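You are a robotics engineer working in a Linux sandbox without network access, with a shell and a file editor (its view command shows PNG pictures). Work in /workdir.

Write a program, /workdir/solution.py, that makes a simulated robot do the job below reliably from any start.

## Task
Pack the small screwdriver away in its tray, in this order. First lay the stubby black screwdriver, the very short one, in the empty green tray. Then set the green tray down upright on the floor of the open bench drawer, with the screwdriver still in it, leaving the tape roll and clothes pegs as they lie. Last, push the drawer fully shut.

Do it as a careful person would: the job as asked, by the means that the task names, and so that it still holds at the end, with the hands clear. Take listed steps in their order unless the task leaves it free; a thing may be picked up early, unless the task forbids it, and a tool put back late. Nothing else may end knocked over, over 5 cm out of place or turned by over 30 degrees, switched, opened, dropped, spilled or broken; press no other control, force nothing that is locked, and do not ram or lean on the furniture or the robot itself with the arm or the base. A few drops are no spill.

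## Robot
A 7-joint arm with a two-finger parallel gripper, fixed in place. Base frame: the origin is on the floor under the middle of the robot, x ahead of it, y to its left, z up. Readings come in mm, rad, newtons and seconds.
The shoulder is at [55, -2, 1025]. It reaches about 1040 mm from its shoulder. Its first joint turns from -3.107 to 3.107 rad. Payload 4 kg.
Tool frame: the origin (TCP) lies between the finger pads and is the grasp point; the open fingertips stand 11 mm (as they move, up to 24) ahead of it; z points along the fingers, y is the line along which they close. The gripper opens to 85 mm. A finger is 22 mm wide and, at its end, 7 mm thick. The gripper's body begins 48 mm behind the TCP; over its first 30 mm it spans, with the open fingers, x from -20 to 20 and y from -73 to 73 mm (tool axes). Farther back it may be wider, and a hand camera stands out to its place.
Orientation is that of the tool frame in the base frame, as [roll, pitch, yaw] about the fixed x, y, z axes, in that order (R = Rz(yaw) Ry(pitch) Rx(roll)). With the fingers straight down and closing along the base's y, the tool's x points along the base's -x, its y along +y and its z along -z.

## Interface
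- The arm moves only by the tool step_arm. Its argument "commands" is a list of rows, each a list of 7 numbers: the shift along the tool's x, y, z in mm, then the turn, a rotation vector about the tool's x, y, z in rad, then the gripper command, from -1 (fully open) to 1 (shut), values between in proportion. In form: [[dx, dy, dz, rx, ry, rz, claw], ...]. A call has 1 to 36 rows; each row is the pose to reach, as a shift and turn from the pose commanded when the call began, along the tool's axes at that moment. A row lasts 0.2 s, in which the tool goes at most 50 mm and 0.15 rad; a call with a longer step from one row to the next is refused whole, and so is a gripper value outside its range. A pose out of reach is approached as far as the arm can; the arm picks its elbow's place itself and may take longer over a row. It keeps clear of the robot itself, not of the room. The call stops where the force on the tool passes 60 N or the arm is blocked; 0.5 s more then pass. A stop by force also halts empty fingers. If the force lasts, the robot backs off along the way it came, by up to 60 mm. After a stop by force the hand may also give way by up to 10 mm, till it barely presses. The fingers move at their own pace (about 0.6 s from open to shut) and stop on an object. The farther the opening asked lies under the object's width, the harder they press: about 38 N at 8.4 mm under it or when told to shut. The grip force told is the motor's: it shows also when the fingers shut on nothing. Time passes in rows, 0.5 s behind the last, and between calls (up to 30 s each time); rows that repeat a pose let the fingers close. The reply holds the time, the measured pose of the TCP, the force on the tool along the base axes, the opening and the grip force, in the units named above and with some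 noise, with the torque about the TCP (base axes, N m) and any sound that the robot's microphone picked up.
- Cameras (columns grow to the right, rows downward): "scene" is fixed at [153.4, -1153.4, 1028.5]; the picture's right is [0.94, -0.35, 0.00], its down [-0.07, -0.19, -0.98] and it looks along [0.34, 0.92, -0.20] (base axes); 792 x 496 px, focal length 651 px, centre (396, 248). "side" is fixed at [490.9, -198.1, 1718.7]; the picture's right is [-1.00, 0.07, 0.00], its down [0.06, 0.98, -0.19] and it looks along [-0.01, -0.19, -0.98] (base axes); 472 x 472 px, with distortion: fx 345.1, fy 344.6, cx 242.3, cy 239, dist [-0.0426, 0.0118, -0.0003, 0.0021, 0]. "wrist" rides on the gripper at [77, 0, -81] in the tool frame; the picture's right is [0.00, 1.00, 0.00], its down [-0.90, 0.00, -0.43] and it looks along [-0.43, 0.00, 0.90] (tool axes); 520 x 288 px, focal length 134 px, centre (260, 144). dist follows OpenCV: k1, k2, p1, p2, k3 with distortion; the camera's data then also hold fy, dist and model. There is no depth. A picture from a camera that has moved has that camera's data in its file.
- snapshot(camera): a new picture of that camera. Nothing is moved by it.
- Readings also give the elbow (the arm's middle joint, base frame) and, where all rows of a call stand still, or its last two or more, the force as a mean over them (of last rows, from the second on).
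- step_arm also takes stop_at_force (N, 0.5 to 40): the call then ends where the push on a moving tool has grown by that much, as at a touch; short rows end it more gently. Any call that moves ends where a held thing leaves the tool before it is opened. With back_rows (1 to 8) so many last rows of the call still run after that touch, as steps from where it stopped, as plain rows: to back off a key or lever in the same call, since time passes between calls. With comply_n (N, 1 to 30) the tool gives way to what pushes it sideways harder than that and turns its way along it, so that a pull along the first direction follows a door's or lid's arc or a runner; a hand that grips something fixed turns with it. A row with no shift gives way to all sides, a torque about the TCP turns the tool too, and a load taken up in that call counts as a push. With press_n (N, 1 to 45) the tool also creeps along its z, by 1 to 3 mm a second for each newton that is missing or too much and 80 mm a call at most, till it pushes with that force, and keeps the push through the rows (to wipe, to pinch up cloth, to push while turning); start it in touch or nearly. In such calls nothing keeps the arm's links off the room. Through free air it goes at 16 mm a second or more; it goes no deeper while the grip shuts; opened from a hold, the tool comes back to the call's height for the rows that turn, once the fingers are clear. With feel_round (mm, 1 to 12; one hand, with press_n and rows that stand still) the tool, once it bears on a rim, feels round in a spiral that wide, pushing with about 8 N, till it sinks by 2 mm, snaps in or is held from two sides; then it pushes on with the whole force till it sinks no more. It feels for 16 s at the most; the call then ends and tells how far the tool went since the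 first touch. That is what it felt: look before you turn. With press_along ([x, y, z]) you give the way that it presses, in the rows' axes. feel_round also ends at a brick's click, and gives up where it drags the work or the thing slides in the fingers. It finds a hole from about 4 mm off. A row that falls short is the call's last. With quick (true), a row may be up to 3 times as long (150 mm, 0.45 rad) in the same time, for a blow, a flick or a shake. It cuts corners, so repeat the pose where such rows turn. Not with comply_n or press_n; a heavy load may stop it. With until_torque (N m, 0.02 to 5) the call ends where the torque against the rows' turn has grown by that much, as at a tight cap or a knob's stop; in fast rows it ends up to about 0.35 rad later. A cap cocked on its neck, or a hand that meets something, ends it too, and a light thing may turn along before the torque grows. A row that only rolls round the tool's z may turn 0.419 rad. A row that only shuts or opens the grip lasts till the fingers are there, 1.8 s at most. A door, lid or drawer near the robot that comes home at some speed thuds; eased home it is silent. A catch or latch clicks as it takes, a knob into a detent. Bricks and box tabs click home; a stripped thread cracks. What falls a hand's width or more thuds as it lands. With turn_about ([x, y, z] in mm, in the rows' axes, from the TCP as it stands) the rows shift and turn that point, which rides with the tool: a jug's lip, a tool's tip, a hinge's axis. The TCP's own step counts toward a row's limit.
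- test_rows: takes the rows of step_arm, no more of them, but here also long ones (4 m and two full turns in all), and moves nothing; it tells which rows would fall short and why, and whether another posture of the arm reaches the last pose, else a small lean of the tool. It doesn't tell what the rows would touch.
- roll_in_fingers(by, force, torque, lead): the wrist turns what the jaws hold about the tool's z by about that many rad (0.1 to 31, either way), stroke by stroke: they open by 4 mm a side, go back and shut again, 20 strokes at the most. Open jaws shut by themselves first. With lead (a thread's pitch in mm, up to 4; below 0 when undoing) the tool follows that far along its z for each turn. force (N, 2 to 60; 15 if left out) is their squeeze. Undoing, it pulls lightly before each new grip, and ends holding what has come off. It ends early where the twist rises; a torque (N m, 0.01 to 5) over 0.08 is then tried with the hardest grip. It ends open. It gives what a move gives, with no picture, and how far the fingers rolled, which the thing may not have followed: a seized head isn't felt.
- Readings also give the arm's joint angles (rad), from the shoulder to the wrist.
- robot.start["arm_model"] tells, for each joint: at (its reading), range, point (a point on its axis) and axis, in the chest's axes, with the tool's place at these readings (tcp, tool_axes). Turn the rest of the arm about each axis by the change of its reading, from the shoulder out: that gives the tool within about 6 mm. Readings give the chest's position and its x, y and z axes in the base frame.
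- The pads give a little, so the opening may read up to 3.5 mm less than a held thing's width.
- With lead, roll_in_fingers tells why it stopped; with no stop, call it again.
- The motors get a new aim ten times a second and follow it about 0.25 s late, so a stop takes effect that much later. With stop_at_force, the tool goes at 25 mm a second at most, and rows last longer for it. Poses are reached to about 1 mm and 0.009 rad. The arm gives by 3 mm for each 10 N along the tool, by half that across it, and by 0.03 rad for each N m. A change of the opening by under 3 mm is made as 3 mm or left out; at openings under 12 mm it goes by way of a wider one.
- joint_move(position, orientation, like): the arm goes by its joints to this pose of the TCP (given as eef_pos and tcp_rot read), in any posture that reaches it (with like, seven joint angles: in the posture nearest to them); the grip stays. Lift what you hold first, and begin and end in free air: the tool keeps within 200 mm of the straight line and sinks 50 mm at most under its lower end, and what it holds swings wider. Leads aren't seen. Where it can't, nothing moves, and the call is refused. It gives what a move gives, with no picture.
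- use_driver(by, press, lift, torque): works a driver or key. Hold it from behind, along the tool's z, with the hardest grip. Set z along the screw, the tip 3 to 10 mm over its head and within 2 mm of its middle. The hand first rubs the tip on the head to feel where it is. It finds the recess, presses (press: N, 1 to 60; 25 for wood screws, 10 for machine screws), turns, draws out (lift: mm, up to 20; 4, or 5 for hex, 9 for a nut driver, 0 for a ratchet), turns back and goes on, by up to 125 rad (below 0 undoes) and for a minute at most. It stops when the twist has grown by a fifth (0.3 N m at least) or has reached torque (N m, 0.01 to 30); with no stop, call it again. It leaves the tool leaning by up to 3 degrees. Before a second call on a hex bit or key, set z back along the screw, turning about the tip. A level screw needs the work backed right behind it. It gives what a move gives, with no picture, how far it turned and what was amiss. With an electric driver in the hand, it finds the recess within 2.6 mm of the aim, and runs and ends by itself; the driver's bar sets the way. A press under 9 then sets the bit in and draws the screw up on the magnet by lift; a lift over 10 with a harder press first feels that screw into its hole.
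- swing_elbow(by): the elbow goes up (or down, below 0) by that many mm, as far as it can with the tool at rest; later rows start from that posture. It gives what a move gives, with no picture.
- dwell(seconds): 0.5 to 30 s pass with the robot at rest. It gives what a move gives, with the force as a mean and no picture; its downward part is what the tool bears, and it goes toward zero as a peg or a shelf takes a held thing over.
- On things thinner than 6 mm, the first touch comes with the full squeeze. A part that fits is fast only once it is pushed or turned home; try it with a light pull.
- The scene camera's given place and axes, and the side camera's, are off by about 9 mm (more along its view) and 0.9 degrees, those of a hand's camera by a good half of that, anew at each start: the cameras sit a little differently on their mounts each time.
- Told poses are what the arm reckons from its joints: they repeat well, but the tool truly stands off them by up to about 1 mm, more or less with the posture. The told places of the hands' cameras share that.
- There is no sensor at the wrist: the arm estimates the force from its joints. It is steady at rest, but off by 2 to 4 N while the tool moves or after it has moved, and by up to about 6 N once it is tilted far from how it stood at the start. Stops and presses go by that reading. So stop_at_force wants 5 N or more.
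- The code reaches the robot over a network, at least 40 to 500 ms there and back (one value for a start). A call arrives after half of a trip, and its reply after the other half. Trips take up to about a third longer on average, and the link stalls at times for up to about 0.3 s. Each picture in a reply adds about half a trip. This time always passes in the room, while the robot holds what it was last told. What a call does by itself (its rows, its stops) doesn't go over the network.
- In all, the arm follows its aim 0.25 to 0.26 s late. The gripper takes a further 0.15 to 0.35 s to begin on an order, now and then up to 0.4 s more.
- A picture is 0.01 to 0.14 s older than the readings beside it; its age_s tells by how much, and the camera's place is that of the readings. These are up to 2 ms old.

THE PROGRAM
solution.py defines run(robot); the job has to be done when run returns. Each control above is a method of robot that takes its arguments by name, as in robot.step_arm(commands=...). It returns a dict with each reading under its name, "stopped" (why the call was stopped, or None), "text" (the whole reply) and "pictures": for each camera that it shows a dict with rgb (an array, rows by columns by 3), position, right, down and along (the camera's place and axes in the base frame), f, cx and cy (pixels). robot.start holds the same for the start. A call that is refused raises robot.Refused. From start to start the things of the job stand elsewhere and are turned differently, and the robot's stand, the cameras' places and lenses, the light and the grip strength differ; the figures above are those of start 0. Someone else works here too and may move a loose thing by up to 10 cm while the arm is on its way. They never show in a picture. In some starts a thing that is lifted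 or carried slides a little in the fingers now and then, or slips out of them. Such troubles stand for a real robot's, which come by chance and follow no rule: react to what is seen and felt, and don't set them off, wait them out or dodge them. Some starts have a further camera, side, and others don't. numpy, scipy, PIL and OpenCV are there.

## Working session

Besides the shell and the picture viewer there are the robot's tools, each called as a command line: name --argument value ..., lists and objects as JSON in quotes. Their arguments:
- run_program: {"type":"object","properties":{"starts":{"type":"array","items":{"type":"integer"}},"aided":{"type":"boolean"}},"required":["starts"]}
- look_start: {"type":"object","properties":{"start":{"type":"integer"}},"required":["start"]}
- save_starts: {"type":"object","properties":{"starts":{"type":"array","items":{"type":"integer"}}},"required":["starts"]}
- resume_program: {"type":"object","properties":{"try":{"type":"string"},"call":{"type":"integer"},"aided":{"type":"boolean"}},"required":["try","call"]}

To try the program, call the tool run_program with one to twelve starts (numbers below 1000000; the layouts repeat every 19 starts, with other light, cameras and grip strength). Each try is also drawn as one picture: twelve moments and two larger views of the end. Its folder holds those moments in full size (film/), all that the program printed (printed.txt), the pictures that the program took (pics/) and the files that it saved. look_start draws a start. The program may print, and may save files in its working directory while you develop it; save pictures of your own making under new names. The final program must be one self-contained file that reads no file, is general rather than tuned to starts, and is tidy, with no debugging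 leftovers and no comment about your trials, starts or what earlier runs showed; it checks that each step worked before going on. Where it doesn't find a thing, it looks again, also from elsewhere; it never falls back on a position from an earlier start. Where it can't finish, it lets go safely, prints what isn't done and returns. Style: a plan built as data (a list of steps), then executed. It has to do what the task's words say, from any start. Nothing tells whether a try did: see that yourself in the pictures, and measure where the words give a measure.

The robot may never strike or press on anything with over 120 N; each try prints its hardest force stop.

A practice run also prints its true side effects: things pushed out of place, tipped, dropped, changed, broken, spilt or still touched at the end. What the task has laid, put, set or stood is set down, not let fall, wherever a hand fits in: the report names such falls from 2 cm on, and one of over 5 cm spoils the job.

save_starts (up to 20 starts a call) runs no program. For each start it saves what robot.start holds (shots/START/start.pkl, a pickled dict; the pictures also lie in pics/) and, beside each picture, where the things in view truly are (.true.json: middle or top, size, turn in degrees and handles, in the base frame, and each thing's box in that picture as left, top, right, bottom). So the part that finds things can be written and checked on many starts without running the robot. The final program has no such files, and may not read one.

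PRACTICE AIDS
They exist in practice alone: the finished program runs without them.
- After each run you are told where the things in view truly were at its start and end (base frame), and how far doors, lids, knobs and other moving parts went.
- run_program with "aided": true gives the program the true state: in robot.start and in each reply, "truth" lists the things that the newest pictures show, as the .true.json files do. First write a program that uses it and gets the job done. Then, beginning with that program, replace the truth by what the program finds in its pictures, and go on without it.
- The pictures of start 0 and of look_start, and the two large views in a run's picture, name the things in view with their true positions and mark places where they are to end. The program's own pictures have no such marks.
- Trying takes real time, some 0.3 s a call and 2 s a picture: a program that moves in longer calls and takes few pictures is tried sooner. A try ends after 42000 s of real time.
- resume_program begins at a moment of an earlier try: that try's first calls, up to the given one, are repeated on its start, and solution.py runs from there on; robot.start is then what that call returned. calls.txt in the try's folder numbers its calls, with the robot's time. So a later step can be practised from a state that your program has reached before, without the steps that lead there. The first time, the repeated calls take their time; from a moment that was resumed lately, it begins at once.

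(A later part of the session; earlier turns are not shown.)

View /workdir/runs/028_start2027/film.png

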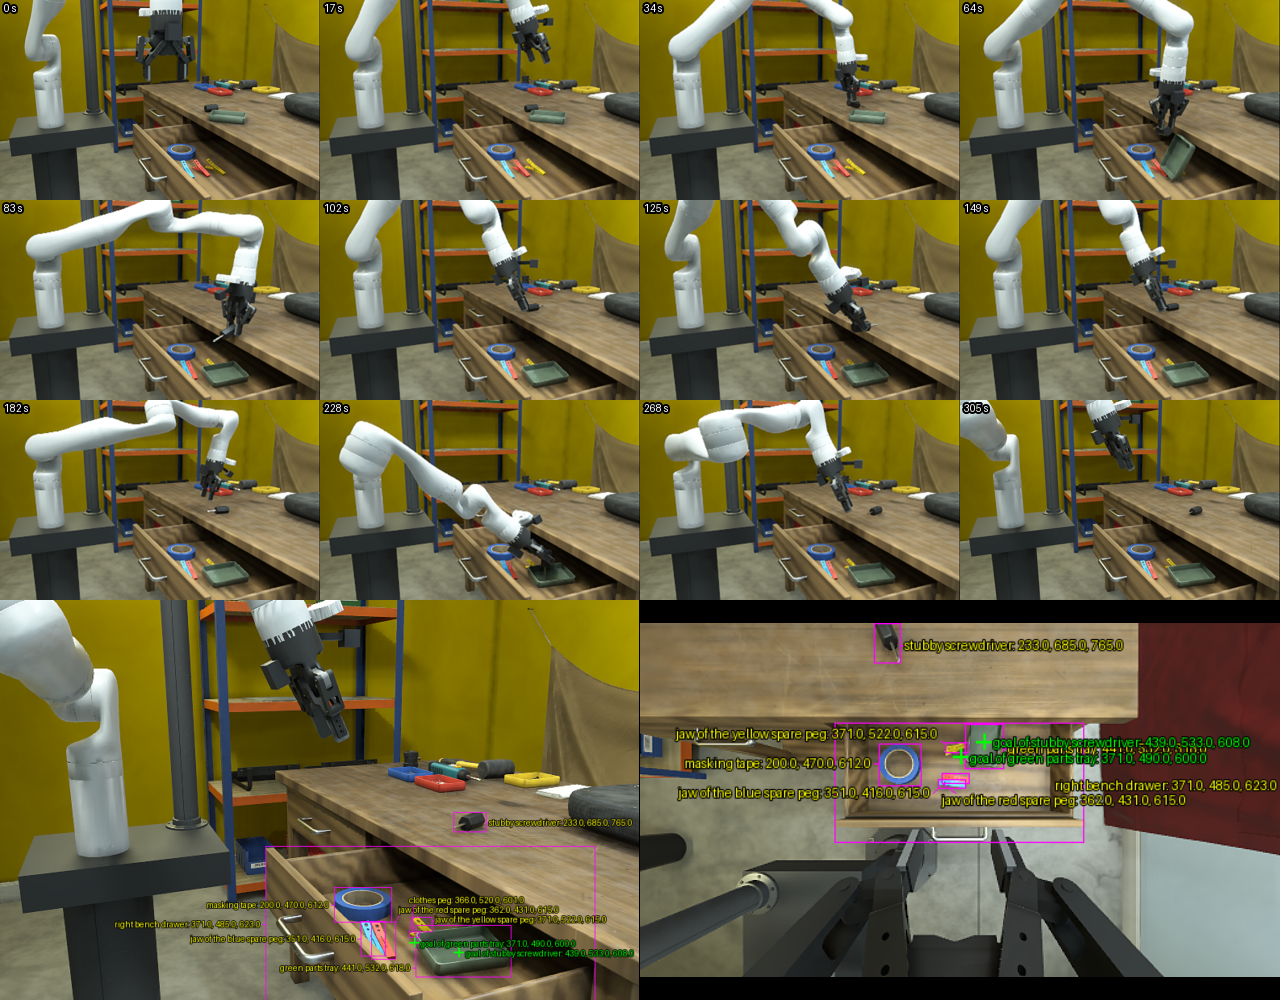

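```bash
cd /workdir && md5sum solution.py && ls && ls runs | tail -25 && ls runs/028_start2027 && cat runs/028_start2027/calls.txt | cut -c1-220 | head -70 && cat runs/028_start2027/printed.txt
```

```text
0106ca3537cd3d4805891a1b2392d70d  solution.py
build.sh
dev
pics
runs
shots
solution.py
src
start0
025_start12
025_start29
025_start34
026_start10
026_start15
026_start29
027_start2014
027_start2015
027_start2016
027_start2017
027_start2018
027_start2019
027_start2020
027_start2021
027_start2022
027_start2023
028_start2024
028_start2025
028_start2026
028_start2027
028_start2028
028_start2029
028_start2030
028_start2031
028_start2032
calls.txt
film
film.png
pics
printed.txt
solution.py
1 5.1 s step_arm
2 8.0 s step_arm
3 8.3 s snapshot
4 11.1 s step_arm
5 11.4 s snapshot
6 13.6 s step_arm
7 13.8 s snapshot
8 16.8 s step_arm
9 17.1 s snapshot
10 21.7 s step_arm
11 22.0 s snapshot
12 24.4 s step_arm
13 27.0 s step_arm
14 27.3 s snapshot
15 31.3 s step_arm
16 33.8 s step_arm
17 37.2 s step_arm
18 37.4 s snapshot
19 39.4 s step_arm
20 39.7 s snapshot
21 41.7 s step_arm
22 41.9 s snapshot
23 44.0 s step_arm
24 44.3 s snapshot
25 47.2 s step_arm
26 47.5 s snapshot
27 51.6 s step_arm
28 51.9 s snapshot
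29 58.2 s step_arm
30 60.8 s step_arm
31 61.0 s snapshot
32 63.6 s step_arm
33 71.4 s step_arm
34 76.9 s step_arm
35 81.2 s step_arm
36 83.0 s step_arm
37 90.0 s step_arm
38 93.4 s step_arm
39 95.8 s step_arm
40 97.8 s step_arm
41 98.7 s step_arm
42 101.7 s step_arm
43 101.9 s snapshot
44 105.4 s step_arm
45 105.7 s snapshot
46 110.1 s step_arm
47 110.4 s snapshot
48 112.4 s step_arm
49 114.9 s step_arm
50 115.2 s snapshot
51 118.1 s step_arm
52 120.1 s step_arm
53 125.1 s step_arm
54 128.0 s step_arm
55 128.3 s snapshot
56 129.4 s step_arm
57 131.3 s step_arm
58 132.7 s step_arm
59 135.2 s step_arm
60 140.2 s step_arm
61 141.2 s step_arm
62 143.0 s step_arm
63 144.8 s step_arm
64 145.7 s step_arm
65 148.9 s step_arm
66 149.1 s snapshot
67 152.6 s step_arm
68 152.8 s snapshot
69 158.4 s step_arm
70 158.7 s snapshot
Could not lay the screwdriver in the tray: a move ended early (stopped in row 5: the force on the tool passed its limit at 60 N (the readings are from after the stop)).
Could not lay the screwdriver in the tray: the hand met something on its way down.
Could not pick up the screwdriver: a move ended early (stopped in row 6: the held thing left the tool).
Could not lay the screwdriver in the tray: the green tray is never where it was seen.
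Could not pick up the screwdriver: the hand cannot get at the screwdriver.
Could not pick up the screwdriver: the hand cannot get at the screwdriver.
Could not pick up the screwdriver: the hand cannot get at the screwdriver.
Could not pick up the screwdriver: the arm fell short of its aim.
Not done: pick up the screwdriver; lay the screwdriver in the tray; pick up the tray; set the tray down in the drawer; push the drawer shut.
```

```bash
cd /workdir && wc -l src/*.py && cat src/1*.py src/2*.py
```

```text
  187 src/10_base.py
  158 src/20_view.py
   69 src/25_find.py
  135 src/27_things.py
  119 src/30_arm.py
  181 src/40_plan.py
  129 src/45_scene.py
  336 src/50_job.py
 1314 total
"""Lays the stubby screwdriver in the green tray, sets the tray in the drawer, shuts the drawer.

Lengths are in mm and angles in rad; a pose is a 4 x 4 matrix in the base frame.
"""
from collections import Counter, namedtuple
from contextlib import suppress
from itertools import product

import cv2
import numpy as np
from scipy.spatial.transform import Rotation

# The bench and its drawer. Drawer frame: origin on the ground under the middle of the
# drawer's face, x into the bench, y to the left.
BENCH_Z = 750.0
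BENCH_OVERHANG = 14.0
DRAWER_FLOOR_Z = 600.0
FACE_HALF, FACE_THICK, FACE_TOP_Z = 285.0, 18.0, 715.0
WALL_INNER, WALL_OUTER, WALL_FRONT, WALL_TOP_Z = 268.0, 282.0, 30.0, 686.0
PUSH_Z = 655.0

# Tray frame: origin in the middle of its underside, x along its length.
TRAY_HALF = np.array([65.0, 45.0])
TRAY_HEIGHT, TRAY_WALL, TRAY_CORNER = 25.0, 3.0, 9.0

# Screwdriver frame: origin in the middle of its six-sided handle, x towards the tip.
HANDLE_HALF, HANDLE_RADIUS, HANDLE_FLAT = 27.5, 17.0, 14.5
TIP_X = 67.5

# The hand.
FULL_OPENING = 85.0
FINGER_HALF, FINGER_THICK = 11.0, 7.0


class Setback(Exception):
    """An attempt did not work out; the step may be tried anew."""


# ---------------------------------------------------------------- geometry

def frame(x=0.0, y=0.0, z=0.0, yaw=0.0, pitch=0.0, roll=0.0):
    """A shift followed by turns about z, the new y and the new x; arrays give a stack of poses."""
    x, y, z, yaw, pitch, roll = np.broadcast_arrays(x, y, z, yaw, pitch, roll)
    angles = np.stack([yaw, pitch, roll], -1).reshape(-1, 3)
    pose = np.zeros(x.shape + (4, 4))
    pose[..., :3, :3] = Rotation.from_euler("ZYX", angles).as_matrix().reshape(x.shape + (3, 3))
    pose[..., :, 3] = np.stack([x, y, z, np.ones(x.shape)], -1)
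    return pose


def hand_frame(x=0.0, y=0.0, z=0.0, heading=0.0, pitch=0.0, roll=0.0):
    """Fingers down with the camera towards heading; pitch swings the fingertips that way."""
    return frame(x, y, z, heading, -np.asarray(pitch), np.pi + np.asarray(roll))


def apply(pose, points):
    """The points (n x 3) carried by a pose or by each of a stack of poses."""
    return np.asarray(points, float) @ np.swapaxes(pose[..., :3, :3], -1, -2) + pose[..., None, :3, 3]


def raised(pose, height):
    return frame(z=height) @ pose


def heading_of(pose):
    return np.arctan2(pose[..., 1, 0], pose[..., 0, 0])


def wrap(angle):
    return (angle + np.pi) % (2 * np.pi) - np.pi


def grid(*axes):
    """Every combination of the axes' values, as one array per axis."""
    return [axis.ravel() for axis in np.meshgrid(*axes, indexing="ij")]


def mismatch(first, second, points):
    """How far the points lie apart, at most, under two poses."""
    return np.linalg.norm(apply(first, points) - apply(second, points), axis=-1).max()


Block = namedtuple("Block", "pose half top")
Block.__doc__ = "An upright obstacle: its pose, its half sizes in plan and the height of its top."


def clearance(poses, balls, blocks):
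    """For each pose, the least gap between the balls (x, y, z, radius) it carries and the blocks."""
    centres = apply(poses, balls[:, :3])
    gap = np.full(centres.shape[:-2], 1000.0)
    for block in blocks:
        local = (centres - block.pose[:3, 3]) @ block.pose[:3, :3]
        excess = np.concatenate([np.abs(local[..., :2]) - block.half, centres[..., 2:] - block.top], -1)
        distance = np.linalg.norm(np.maximum(excess, 0), axis=-1) + np.minimum(excess.max(-1), 0)
        gap = np.minimum(gap, (distance - balls[:, 3]).min(-1))
    return gap


def shortfall(gap, wanted):
    """A cost that is 0 for a gap as wide as wanted and 1 for no gap at all."""
    return (np.maximum(wanted - gap, 0) / wanted) ** 2


# ---------------------------------------------------------------- shapes

def tip_reach(opening):
    """How far the fingertips stand ahead of the TCP: they swing on links as the jaws move."""
    return np.sqrt(57.15 ** 2 - (opening / 2 - 5) ** 2) - 32.9


def fingertip_corners(opening):
    return np.array([(x, side * (opening / 2 + out), tip_reach(opening))
                     for x, side, out in product((-FINGER_HALF, FINGER_HALF), (-1, 1), (0, FINGER_THICK))])


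def finger_balls(opening):
    tip, pad = tip_reach(opening), opening / 2
    return np.array([(x, side * (pad + radius), tip - back, radius)
                     for x, side, (back, radius) in product((-7.5, 0, 7.5), (-1, 1), ((3.5, 3.5), (12, 4.5), (21, 5), (30, 6)))])


def body_balls(opening):
    """The hand behind its fingers: linkage, housing, wrist, camera and brackets."""
    tip, pad = tip_reach(opening), opening / 2
    balls = [(0, 0, -z, 42 + z / 50) for z in range(110, 320, 40)]
    balls += [(87, 0, -97, 22), (55, 0, -115, 14), (-46, 0, -90, 17), (-46, 0, -110, 17)]
    for side in (-1, 1):
        balls += [(x, side * (pad + 17), tip - 48, 13) for x in (-7, 7)]
        balls += [(0, side * (pad / 2 + 32), tip - 66, 17), (0, side * (48 + pad / 6), -64, 18),
                  (0, side * 22, -72, 24), (66, side * 28, -148, 27)]
    return np.array(balls, float)


def hand_balls(opening):
    return np.vstack([finger_balls(opening), body_balls(opening)])


def tray_rim(height):
    """The tray's outline at a height, corners rounded."""
    arc = np.linspace(0, np.pi / 2, 4)
    points = []
    for quarter, signs in enumerate(((1, 1), (-1, 1), (-1, -1), (1, -1))):
        turn = arc + quarter * np.pi / 2
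        points.append((TRAY_HALF - TRAY_CORNER) * signs + TRAY_CORNER * np.c_[np.cos(turn), np.sin(turn)])
    return np.c_[np.vstack(points), np.full(16, height)]


TRAY_HULL = np.vstack([tray_rim(0), tray_rim(TRAY_HEIGHT)])
TRAY_BALLS = np.array([(x, y, 0, 0) for x, y in product(np.linspace(-65, 65, 7), np.linspace(-45, 45, 5))
                       if abs(x) == 65 or abs(y) == 45])
DRIVER_BALLS = np.array([(x, y, -3, 6) for x, y in product((-22, 0, 22), (-11, 11))] + [(45, 0, 0, 3), (TIP_X - 3, 0, 0, 3)])
HANDLE_FLANKS = np.array([(x, side * HANDLE_RADIUS, 0, 0) for x, side in product((-12, 0, 12), (-1, 1))])


def tray_walls(tray):
    top = tray[2, 3] + TRAY_HEIGHT
    x, y = TRAY_HALF - TRAY_WALL / 2
    return ([Block(tray @ frame(y=side * y), (TRAY_HALF[0], TRAY_WALL / 2), top) for side in (-1, 1)]
            + [Block(tray @ frame(x=side * x), (TRAY_WALL / 2, TRAY_HALF[1]), top) for side in (-1, 1)])


def gap_to_tray(trays, driver, balls):
    """For each pose of the tray, how far the screwdriver's balls keep outside of it, seen from above."""
    return clearance(np.linalg.inv(trays) @ driver, balls, [Block(np.eye(4), TRAY_HALF, np.inf)])


def driver_blocks(driver):
    level = frame(*driver[:3, 3], yaw=heading_of(driver))
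    return [Block(level, (HANDLE_HALF, HANDLE_RADIUS), driver[2, 3] + HANDLE_FLAT),
            Block(level @ frame(x=(HANDLE_HALF + TIP_X) / 2), ((TIP_X - HANDLE_HALF) / 2, 3), driver[2, 3] + 3)]


class Drawer(namedtuple("Drawer", "pose edge")):
    """The drawer's frame, and the x at which the bench top begins in it."""

    def vantage(self):
        """A place for the camera from which it sees the open drawer's edges and floor."""
        return self.pose @ frame(60, 0, BENCH_Z + 330)

    def bench(self):
        return Block(self.pose @ frame(x=self.edge + 400), (400, 1000), BENCH_Z)

    def walls(self):
        middle = (WALL_INNER + WALL_OUTER) / 2
        return [Block(self.pose @ frame(x=FACE_THICK / 2), (FACE_THICK / 2, FACE_HALF), FACE_TOP_Z),
                Block(self.pose @ frame(x=WALL_FRONT / 2), (WALL_FRONT / 2, WALL_OUTER), WALL_TOP_Z),
                *[Block(self.pose @ frame(200, side * middle), (200, WALL_OUTER - middle), WALL_TOP_Z) for side in (-1, 1)]]


# ---------------------------------------------------------------- pictures

def climb(score, start, spread, rounds=14, count=100):
    """Maximises a score of rows of numbers by sampling ever closer round the best row so far."""
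    random = np.random.default_rng(0)
    best, spread = np.array(start, float), np.array(spread, float)
    for _ in range(rounds):
        rows = np.vstack([best, best + random.normal(size=(count, len(best))) * spread])
        values = score(rows)
        best, spread = rows[values.argmax()], spread * 0.72
    return best, values.max()


def ramp(value, zero, one):
    return np.clip((value - zero) / (one - zero), 0, 1)


def window(value, low, high, flank):
    return ramp(value, low, low + flank) * ramp(value, high, high - flank)


def wood_tint(redness, yellowness):
    """The colour of the wood in this light: the reddest of the common brownish colours."""
    brownish = (yellowness > 0.1) & (yellowness < 0.5)
    levels = np.arange(0.0, 0.36, 0.01)
    shares = np.array([np.mean(brownish & (np.abs(redness - level) < 0.02)) for level in levels])
    peaks = (shares > 0.03) & (shares >= cv2.dilate(shares, np.ones(7))[:, 0])
    wood = brownish & (np.abs(redness - levels[peaks].max(initial=0.0)) < 0.04)
    return (np.median(redness[wood]), np.median(yellowness[wood])) if wood.any() else (0.15, 0.28)


def strokes(corners, step):
    """A line through the corners, cut into short strokes (n x 2 x 3)."""
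    pieces = []
    for first, last in zip(corners[:-1], corners[1:]):
        points = np.linspace(first, last, int(np.linalg.norm(np.subtract(last, first)) / step) + 2)
        pieces.append(np.stack([points[:-1], points[1:]], 1))
    return np.vstack(pieces)


def hand_parts(opening):
    """Convex pieces of the hand that its own camera sees."""
    tip, pad = tip_reach(opening), opening / 2
    finger = [(11, pad, tip), (11, pad + 7, tip), (8, pad + 14, tip - 8), (8, pad + 15, tip - 38), (11, pad, tip - 38)]
    links = [(19, pad + 1, tip - 43), (15, pad + 11, tip - 37), (14, pad + 30, tip - 45), (20, 7, -80), (14, 74, -90)]
    palm = [(20, 16, -48), (20, -16, -48), (30, 42, -78), (30, -42, -78)]
    return [np.array([(front * x, side * y, z) for x, y, z in part for front in (-1, 1)], float)
            for part in (finger, links, palm) for side in (-1, 1)]


def pad_outline(opening):
    """The edges with which the two finger pads stand out in the hand's camera."""
    tip, pad = tip_reach(opening), opening / 2
    corners = np.array([(11, pad + 7, tip - 8), (11, pad + 7, tip), (11, pad, tip), (-11, pad, tip), (-11, pad, tip - 30)])
    return np.vstack([strokes(corners[::-1], 1.5), strokes(corners * (1, -1, 1), 1.5)])


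class View:
    """A picture of the hand's camera. Outlines run clockwise in it; what the hand hides is NaN."""

    def __init__(self, picture, hand, opening, mount_error, tint, load=()):
        self.picture, self.rgb = picture, picture["rgb"].astype(np.float32)
        self.hand, self.opening = hand, opening
        self.axes = np.array([picture["right"], picture["down"], picture["along"]]).T
        self.position = picture["position"] + hand[:3, :3] @ mount_error
        self.focal, self.centre = picture["f"], np.array([picture["cx"], picture["cy"]]) - 0.5
        self.hidden = self.shadow([apply(hand, part) for part in (*hand_parts(opening), *load)], 2)
        red, green, blue = np.log(cv2.GaussianBlur(self.rgb, (0, 0), 0.6) + 6).transpose(2, 0, 1)
        self.tint = tint or wood_tint((red - green)[~self.hidden], (green - blue)[~self.hidden])
        redder, yellower = red - green - self.tint[0], green - blue - self.tint[1]
        blind = np.where(self.hidden, np.nan, 0).astype(np.float32)
        # Where red has run into the top of its range, wood looks less red than it is.
        lost = np.maximum(-redder, 0) * ramp(self.rgb[..., 0], 240, 250)
        off_yellow = np.minimum(yellower / 3, 0) + np.maximum(yellower - 0.13, 0)
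        self.foreign = ramp(np.hypot(redder + lost, off_yellow), 0.08, 0.18) + blind
        redder += lost * ramp(yellower, -0.22, -0.14)
        greenness = 0.4 * yellower - redder + blind
        self.wood = window(redder, -0.14, 0.28, 0.13) * window(yellower, -0.28, 0.50, 0.10) + blind
        self.green = ramp(greenness, 0.02, 0.22) * window(redder, -0.55, 1, 0.1) * window(yellower, -0.50, 0.25, 0.12)
        self.grey = window(redder, -0.40, -0.03, 0.11) * ramp(yellower, -0.01, -0.14) * ramp(greenness, 0.24, 0.16)
        self.ungreen = ramp(greenness, 0.24, 0.04)
        self.dark = blind - green
        self.thin = blind + np.abs(blue - np.log(cv2.medianBlur(picture["rgb"][..., 2].copy(), 17) + np.float32(6)))

    def project(self, points):
        local = (points - self.position) @ self.axes
        return self.centre + self.focal * local[..., :2] / np.maximum(local[..., 2:], 1.0)

    def pixel_size(self, pose):
        return np.linalg.norm(pose[:3, 3] - self.position) / self.focal

    def shadow(self, solids, margin):
        """The pixels behind these convex solids."""
        mask = np.zeros(self.rgb.shape[:2], np.uint8)
        for corners in solids:
            cv2.fillConvexPoly(mask, cv2.convexHull(np.round(self.project(corners)).astype(np.int32)), 1)
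        return cv2.dilate(mask, cv2.getStructuringElement(cv2.MORPH_ELLIPSE, (2 * margin + 1,) * 2)) > 0

    @staticmethod
    def sample(layer, pixels):
        where = pixels.reshape(-1, pixels.shape[-2], 2).astype(np.float32)
        return cv2.remap(layer, where, None, cv2.INTER_LINEAR, borderValue=np.nan).reshape(pixels.shape[:-1])

    def plan(self, layer, origin, size, cell):
        """The layer as seen from straight above, on a level field that has its corner at origin; rows run along x."""
        x, y = np.meshgrid(*(np.arange(0, length, cell) for length in size), indexing="ij")
        return self.sample(layer, self.project(apply(origin, np.stack([x, y, 0 * x], -1))))

    def silhouette(self, pose, corners):
        """The outline of a convex solid at this pose, as strokes in its own frame."""
        ring = cv2.convexHull(self.project(apply(pose, corners)).astype(np.float32), returnPoints=False)[:, 0]
        return strokes(corners[[*ring, ring[0]]], 3 * self.pixel_size(pose))

    def steps(self, layer, poses, outline, reach):
        """For each pose, how far the layer drops across each stroke from within to without; and its length."""
        first, last = (self.project(apply(poses, outline[:, end])) for end in (0, 1))
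        along = last - first
        length = np.linalg.norm(along, axis=-1) + 1e-6
        inward = reach * along[..., ::-1] * (-1, 1) / length[..., None]
        middle = (first + last) / 2
        return self.sample(layer, middle + inward) - self.sample(layer, middle - inward), length

    def contrast(self, layer, poses, outline, reach):
        """The mean drop along an outline; hidden strokes count as none."""
        drop, length = self.steps(layer, poses, outline, reach)
        return np.nansum(drop * length, -1) / length.sum(-1)


def find_mount_error(views):
    """By how much the hand's camera sits off its told place, from where the open fingers show."""
    light = np.sqrt(np.max([view.rgb.max(-1) for view in views], axis=0))
    dark = cv2.GaussianBlur(-np.minimum(light, np.percentile(light, 50)), (0, 0), 0.6)
    view, outline = views[0], pad_outline(views[0].opening)
    error = np.zeros(3)
    for reach, spread in ((3.0, 5.0), (1.2, 1.5)):
        error, _ = climb(lambda rows: view.contrast(dark, view.hand @ frame(*-rows.T), outline, reach), error, [spread] * 3, count=300)
    return error


class Eye:
    """The hand's camera, with what has been learnt about its mount and the light."""

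    def __init__(self, robot, arm):
        self.robot, self.arm = robot, arm
        self.mount_error, self.tint = np.zeros(3), None
        self.mount = np.linalg.inv(self.told_pose(robot.start["pictures"]["wrist"])) @ arm.pose

    @staticmethod
    def told_pose(picture):
        return np.vstack([np.column_stack([picture[key] for key in ("right", "down", "along", "position")]), (0, 0, 0, 1)])

    def view(self, picture, load=()):
        return View(picture, self.told_pose(picture) @ self.mount, self.arm.width, self.mount_error, self.tint, load)

    def look(self, load=()):
        return self.view(self.robot.snapshot(camera="wrist")["pictures"]["wrist"], load)


# ---------------------------------------------------------------- finding the drawer

EDGE_GUESS = 240.0  # how far the drawer is taken to stand out until that has been measured


def patch(xs, ys, z):
    return np.array([(x, y, z) for x, y in product(xs, ys)], float)


def spot_drawer(views):
    """A rough place of the drawer, as a wooden box that juts out of the wooden bench; and how well that fits."""
    across = np.linspace(-250, 250, 7)
    patches = [(patch((15, 50), across, 700), 1.0), (patch((120, 200), across, 700), 0.5),
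               (patch((290, 380), np.linspace(-330, 330, 7), BENCH_Z), 1.0), (patch((-45, -100), across, 640), -1.0),
               (patch((20, 70, 120), (340, 400), 640), -0.7), (patch((20, 70, 120), (-340, -400), 640), -0.7)]
    points = np.vstack([part for part, _ in patches])
    weights = np.concatenate([np.full(len(part), weight / len(part)) for part, weight in patches])

    def score(rows):
        places = apply(frame(rows[:, 0], rows[:, 1], 0, rows[:, 2]), points)
        votes = np.array([2 * view.sample(view.wood, view.project(places)) - 1 for view in views])
        return (np.nansum(votes, 0) / np.maximum((~np.isnan(votes)).sum(0), 1)) @ weights / np.abs(weights).sum()

    rows = np.column_stack(grid(np.arange(-900, 901, 45), np.arange(-900, 901, 45), np.radians(np.arange(0, 360, 15))))
    rows = rows[(np.hypot(rows[:, 0], rows[:, 1]) < 900) & (rows[:, 0] * np.cos(rows[:, 2]) + rows[:, 1] * np.sin(rows[:, 2]) > 0)]
    likeliest = rows[np.argsort(-score(rows))[:8]]
    best, value = max((climb(score, row, (30, 30, 0.12), rounds=8) for row in likeliest), key=lambda found: found[1])
    return Drawer(frame(*best[:2], 0, best[2]), EDGE_GUESS), value


def drawer_outline(drawer):
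    """The edges with which the drawer's face and sides stand out against the ground."""
    face = [(FACE_THICK, -FACE_HALF), (0, -FACE_HALF), (0, FACE_HALF), (FACE_THICK, FACE_HALF)]
    depth = max(drawer.edge - 70, FACE_THICK + 30)
    lines = [[(x, y, FACE_TOP_Z) for x, y in face],
             [(FACE_THICK + 20, WALL_OUTER, WALL_TOP_Z), (depth, WALL_OUTER, WALL_TOP_Z)],
             [(depth, -WALL_OUTER, WALL_TOP_Z), (FACE_THICK + 20, -WALL_OUTER, WALL_TOP_Z)]]
    return np.vstack([strokes(line, 8) for line in lines])


def fit_drawer(view, guess):
    """The drawer's frame, from its wooden outline and the shade behind its face; and how clearly these show."""
    pose, outline, wood = guess.pose, drawer_outline(guess), cv2.GaussianBlur(view.wood, (0, 0), 0.7)
    shade = strokes([(FACE_THICK, y, FACE_TOP_Z) for y in (-WALL_INNER, WALL_INNER)], 8)
    for reach, spread in ((9.0, 20.0), (4.0, 8.0), (1.5, 3.0)):
        def score(rows):
            poses = pose @ frame(rows[:, 0], rows[:, 1], 0, rows[:, 2])
            return 0.6 * view.contrast(wood, poses, outline, reach) + 0.4 * view.contrast(view.dark, poses, shade, min(reach, 3))

        row, value = climb(score, np.zeros(3), (spread, spread, spread / 280))
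        pose = pose @ frame(*row[:2], 0, row[2])
    return pose, value


def fit_bench_edge(view, pose):
    """The drawer set square to the bench top's edge, from a picture taken above the top; and how clearly the edge shows."""
    outline = np.vstack([strokes([(0, first, BENCH_Z), (0, last, BENCH_Z)], 8) for first, last in ((-360, -300), (300, 560))])
    edges, turns = grid(np.arange(40, 400, 1.0), np.radians(np.arange(-4, 4.1, 0.25)))
    values = view.contrast(cv2.GaussianBlur(view.wood, (0, 0), 0.7), pose @ frame(yaw=turns) @ frame(x=edges), outline, 1.5)
    best = values.argmax()
    return Drawer(pose @ frame(yaw=turns[best]), edges[best]), values[best]


def juts_out(view, drawer):
    """Whether any of the drawer shows in front of the bench top, in a picture taken above the top's edge."""
    strip = patch(drawer.edge - np.array([20, 35, 50]), (-240, -190, -140, 140, 190, 240), FACE_TOP_Z)
    return np.nanmean(view.sample(view.wood, view.project(apply(drawer.pose, strip)))) > 0.5


# ---------------------------------------------------------------- finding the tray and the screwdriver

Cue = namedtuple("Cue", "hull layer step weight")
Cue.__doc__ = "A convex part that stands out in a layer of the picture by about this step."

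Kind = namedtuple("Kind", "name cues size rest")
Kind.__doc__ = "A thing to look for: its cues, its rough radius, and the height of its origin over its support."

Field = namedtuple("Field", "corner size")
Field.__doc__ = "A level rectangle that things may lie on: the pose of its corner and its lengths."

Sighting = namedtuple("Sighting", "pose match seen")
Sighting.__doc__ = "A pose, how well the visible outline fits the picture (0 to 1), and which share of it is visible."


def turned(profile):
    """Points on a solid of revolution about x, from its profile of (x, radius)."""
    turns = np.arange(12) * np.pi / 6
    return np.array([(x, radius * np.cos(turn), radius * np.sin(turn)) for (x, radius), turn in product(profile, turns)])


HANDLE_SHAPE = turned([(-HANDLE_HALF, 12), (3 - HANDLE_HALF, 15), (HANDLE_HALF - 3, 15), (HANDLE_HALF, 12)])
SHAFT_SHAPE = turned([(HANDLE_HALF + 8, 3), (TIP_X - 3, 3)])
TRAY = Kind("green tray", [Cue(TRAY_HULL, "green", 0.6, 1.0)], 45.0, 0.0)
DRIVER = Kind("screwdriver", [Cue(HANDLE_SHAPE, "grey", 0.5, 0.4), Cue(HANDLE_SHAPE, "dark", 0.4, 0.35),
                              Cue(SHAFT_SHAPE, "grey", 0.4, 0.13), Cue(SHAFT_SHAPE, "thin", 0.25, 0.12)], 18.0, HANDLE_FLAT)
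PACKED = Kind("screwdriver", [Cue(HANDLE_SHAPE, "dark", 0.4, 0.6), Cue(HANDLE_SHAPE, "ungreen", 0.3, 0.2),
                              Cue(SHAFT_SHAPE, "ungreen", 0.2, 0.1), Cue(SHAFT_SHAPE, "thin", 0.15, 0.1)], 18.0, HANDLE_FLAT)
SHAFT = DRIVER._replace(cues=[Cue(SHAFT_SHAPE, "grey", 0.4, 0.5), Cue(SHAFT_SHAPE, "thin", 0.2, 0.5)])


def level_shift(rows):
    """Slides and turns on a level support."""
    return frame(rows[..., 0], rows[..., 1], 0, rows[..., 2] / 50)


def scorer(view, kind, pose, reach):
    """Rates poses near this one by how the thing's outlines lie on the edges in the picture."""
    outlines = [view.silhouette(pose, cue.hull) for cue in kind.cues]
    return lambda poses: sum(cue.weight / cue.step * view.contrast(getattr(view, cue.layer), poses, outline, reach)
                             for cue, outline in zip(kind.cues, outlines))


def judge(view, kind, pose):
    match = seen = 0.0
    for cue in kind.cues:
        drop, length = view.steps(getattr(view, cue.layer), pose, view.silhouette(pose, cue.hull), max(3.2 / view.pixel_size(pose), 1.8))
        visible = ~np.isnan(drop)
        match += cue.weight * np.sum(np.clip(drop[visible] / cue.step, -1, 1) * length[visible]) / (length[visible].sum() + 1)
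        seen += cue.weight * length[visible].sum() / length.sum()
    return Sighting(pose, match, seen)


def fit_thing(view, kind, pose, spread, shift=level_shift):
    """Shifts a pose till it fits the picture best."""
    for reach, scale in ((max(spread / view.pixel_size(pose) / 2, 1.6), spread), (1.3, spread / 4)):
        score = scorer(view, kind, pose, reach)
        pose = pose @ shift(climb(lambda rows: score(pose @ shift(rows)), np.zeros(3), [scale] * 3, rounds=9, count=60)[0])
    return judge(view, kind, pose)


def blobs(view, kind, field, count):
    """Places in the field where the thing's layer stands out in a patch of about its size."""
    cell, origin = kind.size / 5, field.corner @ frame(z=HANDLE_FLAT)
    plan = view.plan(getattr(view, kind.cues[0].layer), origin, field.size, cell)
    known = (~np.isnan(plan)).astype(np.float32)
    near, far = (cv2.GaussianBlur(np.nan_to_num(plan), (0, 0), sigma) / (cv2.GaussianBlur(known, (0, 0), sigma) + 1e-6)
                 for sigma in (3, 9))
    excess = (near - far) * known
    peaks = np.argwhere((excess > 0.1) & (excess >= cv2.dilate(excess, np.ones((9, 9)))))
    peaks = peaks[np.argsort(-excess[tuple(peaks.T)])[:count]]
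    return [field.corner @ frame(*cell * peak, kind.rest) for peak in peaks]


def search(view, kind, places):
    """Sightings of the thing lying, turned any way, near one of the places."""
    sightings = []
    slides = level_shift(np.column_stack(grid(*[np.linspace(-0.9, 0.9, 10) * kind.size] * 2, [0])))
    for place in places:
        reach = max(0.25 * kind.size / view.pixel_size(place), 1.6)
        candidates = []
        for pose in place @ frame(yaw=np.radians(np.arange(0, 180, 12))):
            values = scorer(view, kind._replace(cues=kind.cues[:2]), pose, reach)(pose @ slides)
            candidates.append((values.max(), pose @ slides[values.argmax()]))
        for _, pose in sorted(candidates, key=lambda candidate: -candidate[0])[:2]:
            sightings += [fit_thing(view, kind, pose @ frame(yaw=turn), kind.size / 4) for turn in (0, np.pi)]
    return sightings


def lies_on(pose, field):
    place = (np.linalg.inv(field.corner) @ pose)[:2, 3]
    return bool((place > 0).all() and (place < field.size).all())


def merit(sighting):
    return sighting.match * sighting.seen ** 0.5


def lies_in(driver, tray):
    """Whether all of the screwdriver is within the tray's walls."""
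    ends = apply(np.linalg.inv(tray) @ driver, [(-HANDLE_HALF, -10, 0), (-HANDLE_HALF, 10, 0), (TIP_X, 0, 0)])
    return bool((np.abs(ends[:, :2]) < TRAY_HALF + 1).all() and (np.abs(ends[:, 2] - HANDLE_FLAT) < TRAY_HEIGHT).all())


def search_tray(view, tray):
    """The best sighting of the screwdriver in the tray; its shaft points inward unless it shows propped on the rim."""
    places = tray @ frame(*grid((-28, 0, 28), (-12, 12)), TRAY_WALL + HANDLE_FLAT)
    found = max(search(view, PACKED, places), key=lambda sighting: merit(sighting) + 0.15 * lies_in(sighting.pose, tray))
    propped = found.pose @ frame(z=4, yaw=np.radians(np.arange(172, 189, 4)), pitch=-0.17)
    shaft = max(judge(view, SHAFT, pose).match for pose in propped)
    return Sighting(found.pose @ frame(yaw=np.pi), found.match + 0.2 * shaft, found.seen) if shaft > 0.38 else found


def fit_held(view, kind, grip):
    """Finds a held thing anew: between the pads it can slide and swing in their plane."""
    inverse = np.linalg.inv(grip)
    return fit_thing(view, kind, view.hand @ inverse, 5.0,
                     lambda rows: grip @ frame(rows[..., 0], 0, rows[..., 1], pitch=rows[..., 2] / 70) @ inverse)


def find_obstacles(view, field, height, known):
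    """Blocks round all in the field that is neither bare wood nor a known solid; large patches go piece by piece."""
    cell, origin = 4.0, field.corner @ frame(z=height / 2)
    layer = np.where(view.shadow(known, 5), np.nan, view.foreign).astype(np.float32)
    marked = cv2.morphologyEx((view.plan(layer, origin, field.size, cell) > 0.5).astype(np.uint8), cv2.MORPH_OPEN, np.ones((2, 2)))
    marked[::45], marked[:, ::45] = 0, 0
    blocks = []
    for contour in cv2.findContours(marked, cv2.RETR_EXTERNAL, cv2.CHAIN_APPROX_SIMPLE)[0]:
        (column, row), (wide, long), angle = cv2.minAreaRect(contour)
        if (wide + 1) * (long + 1) * cell ** 2 > 250:
            pose = field.corner @ frame(cell * row, cell * column, 0, -np.radians(angle))
            blocks.append(Block(pose, cell * (np.array([long, wide]) + 1) / 2, pose[2, 3] + height))
    return blocks
```

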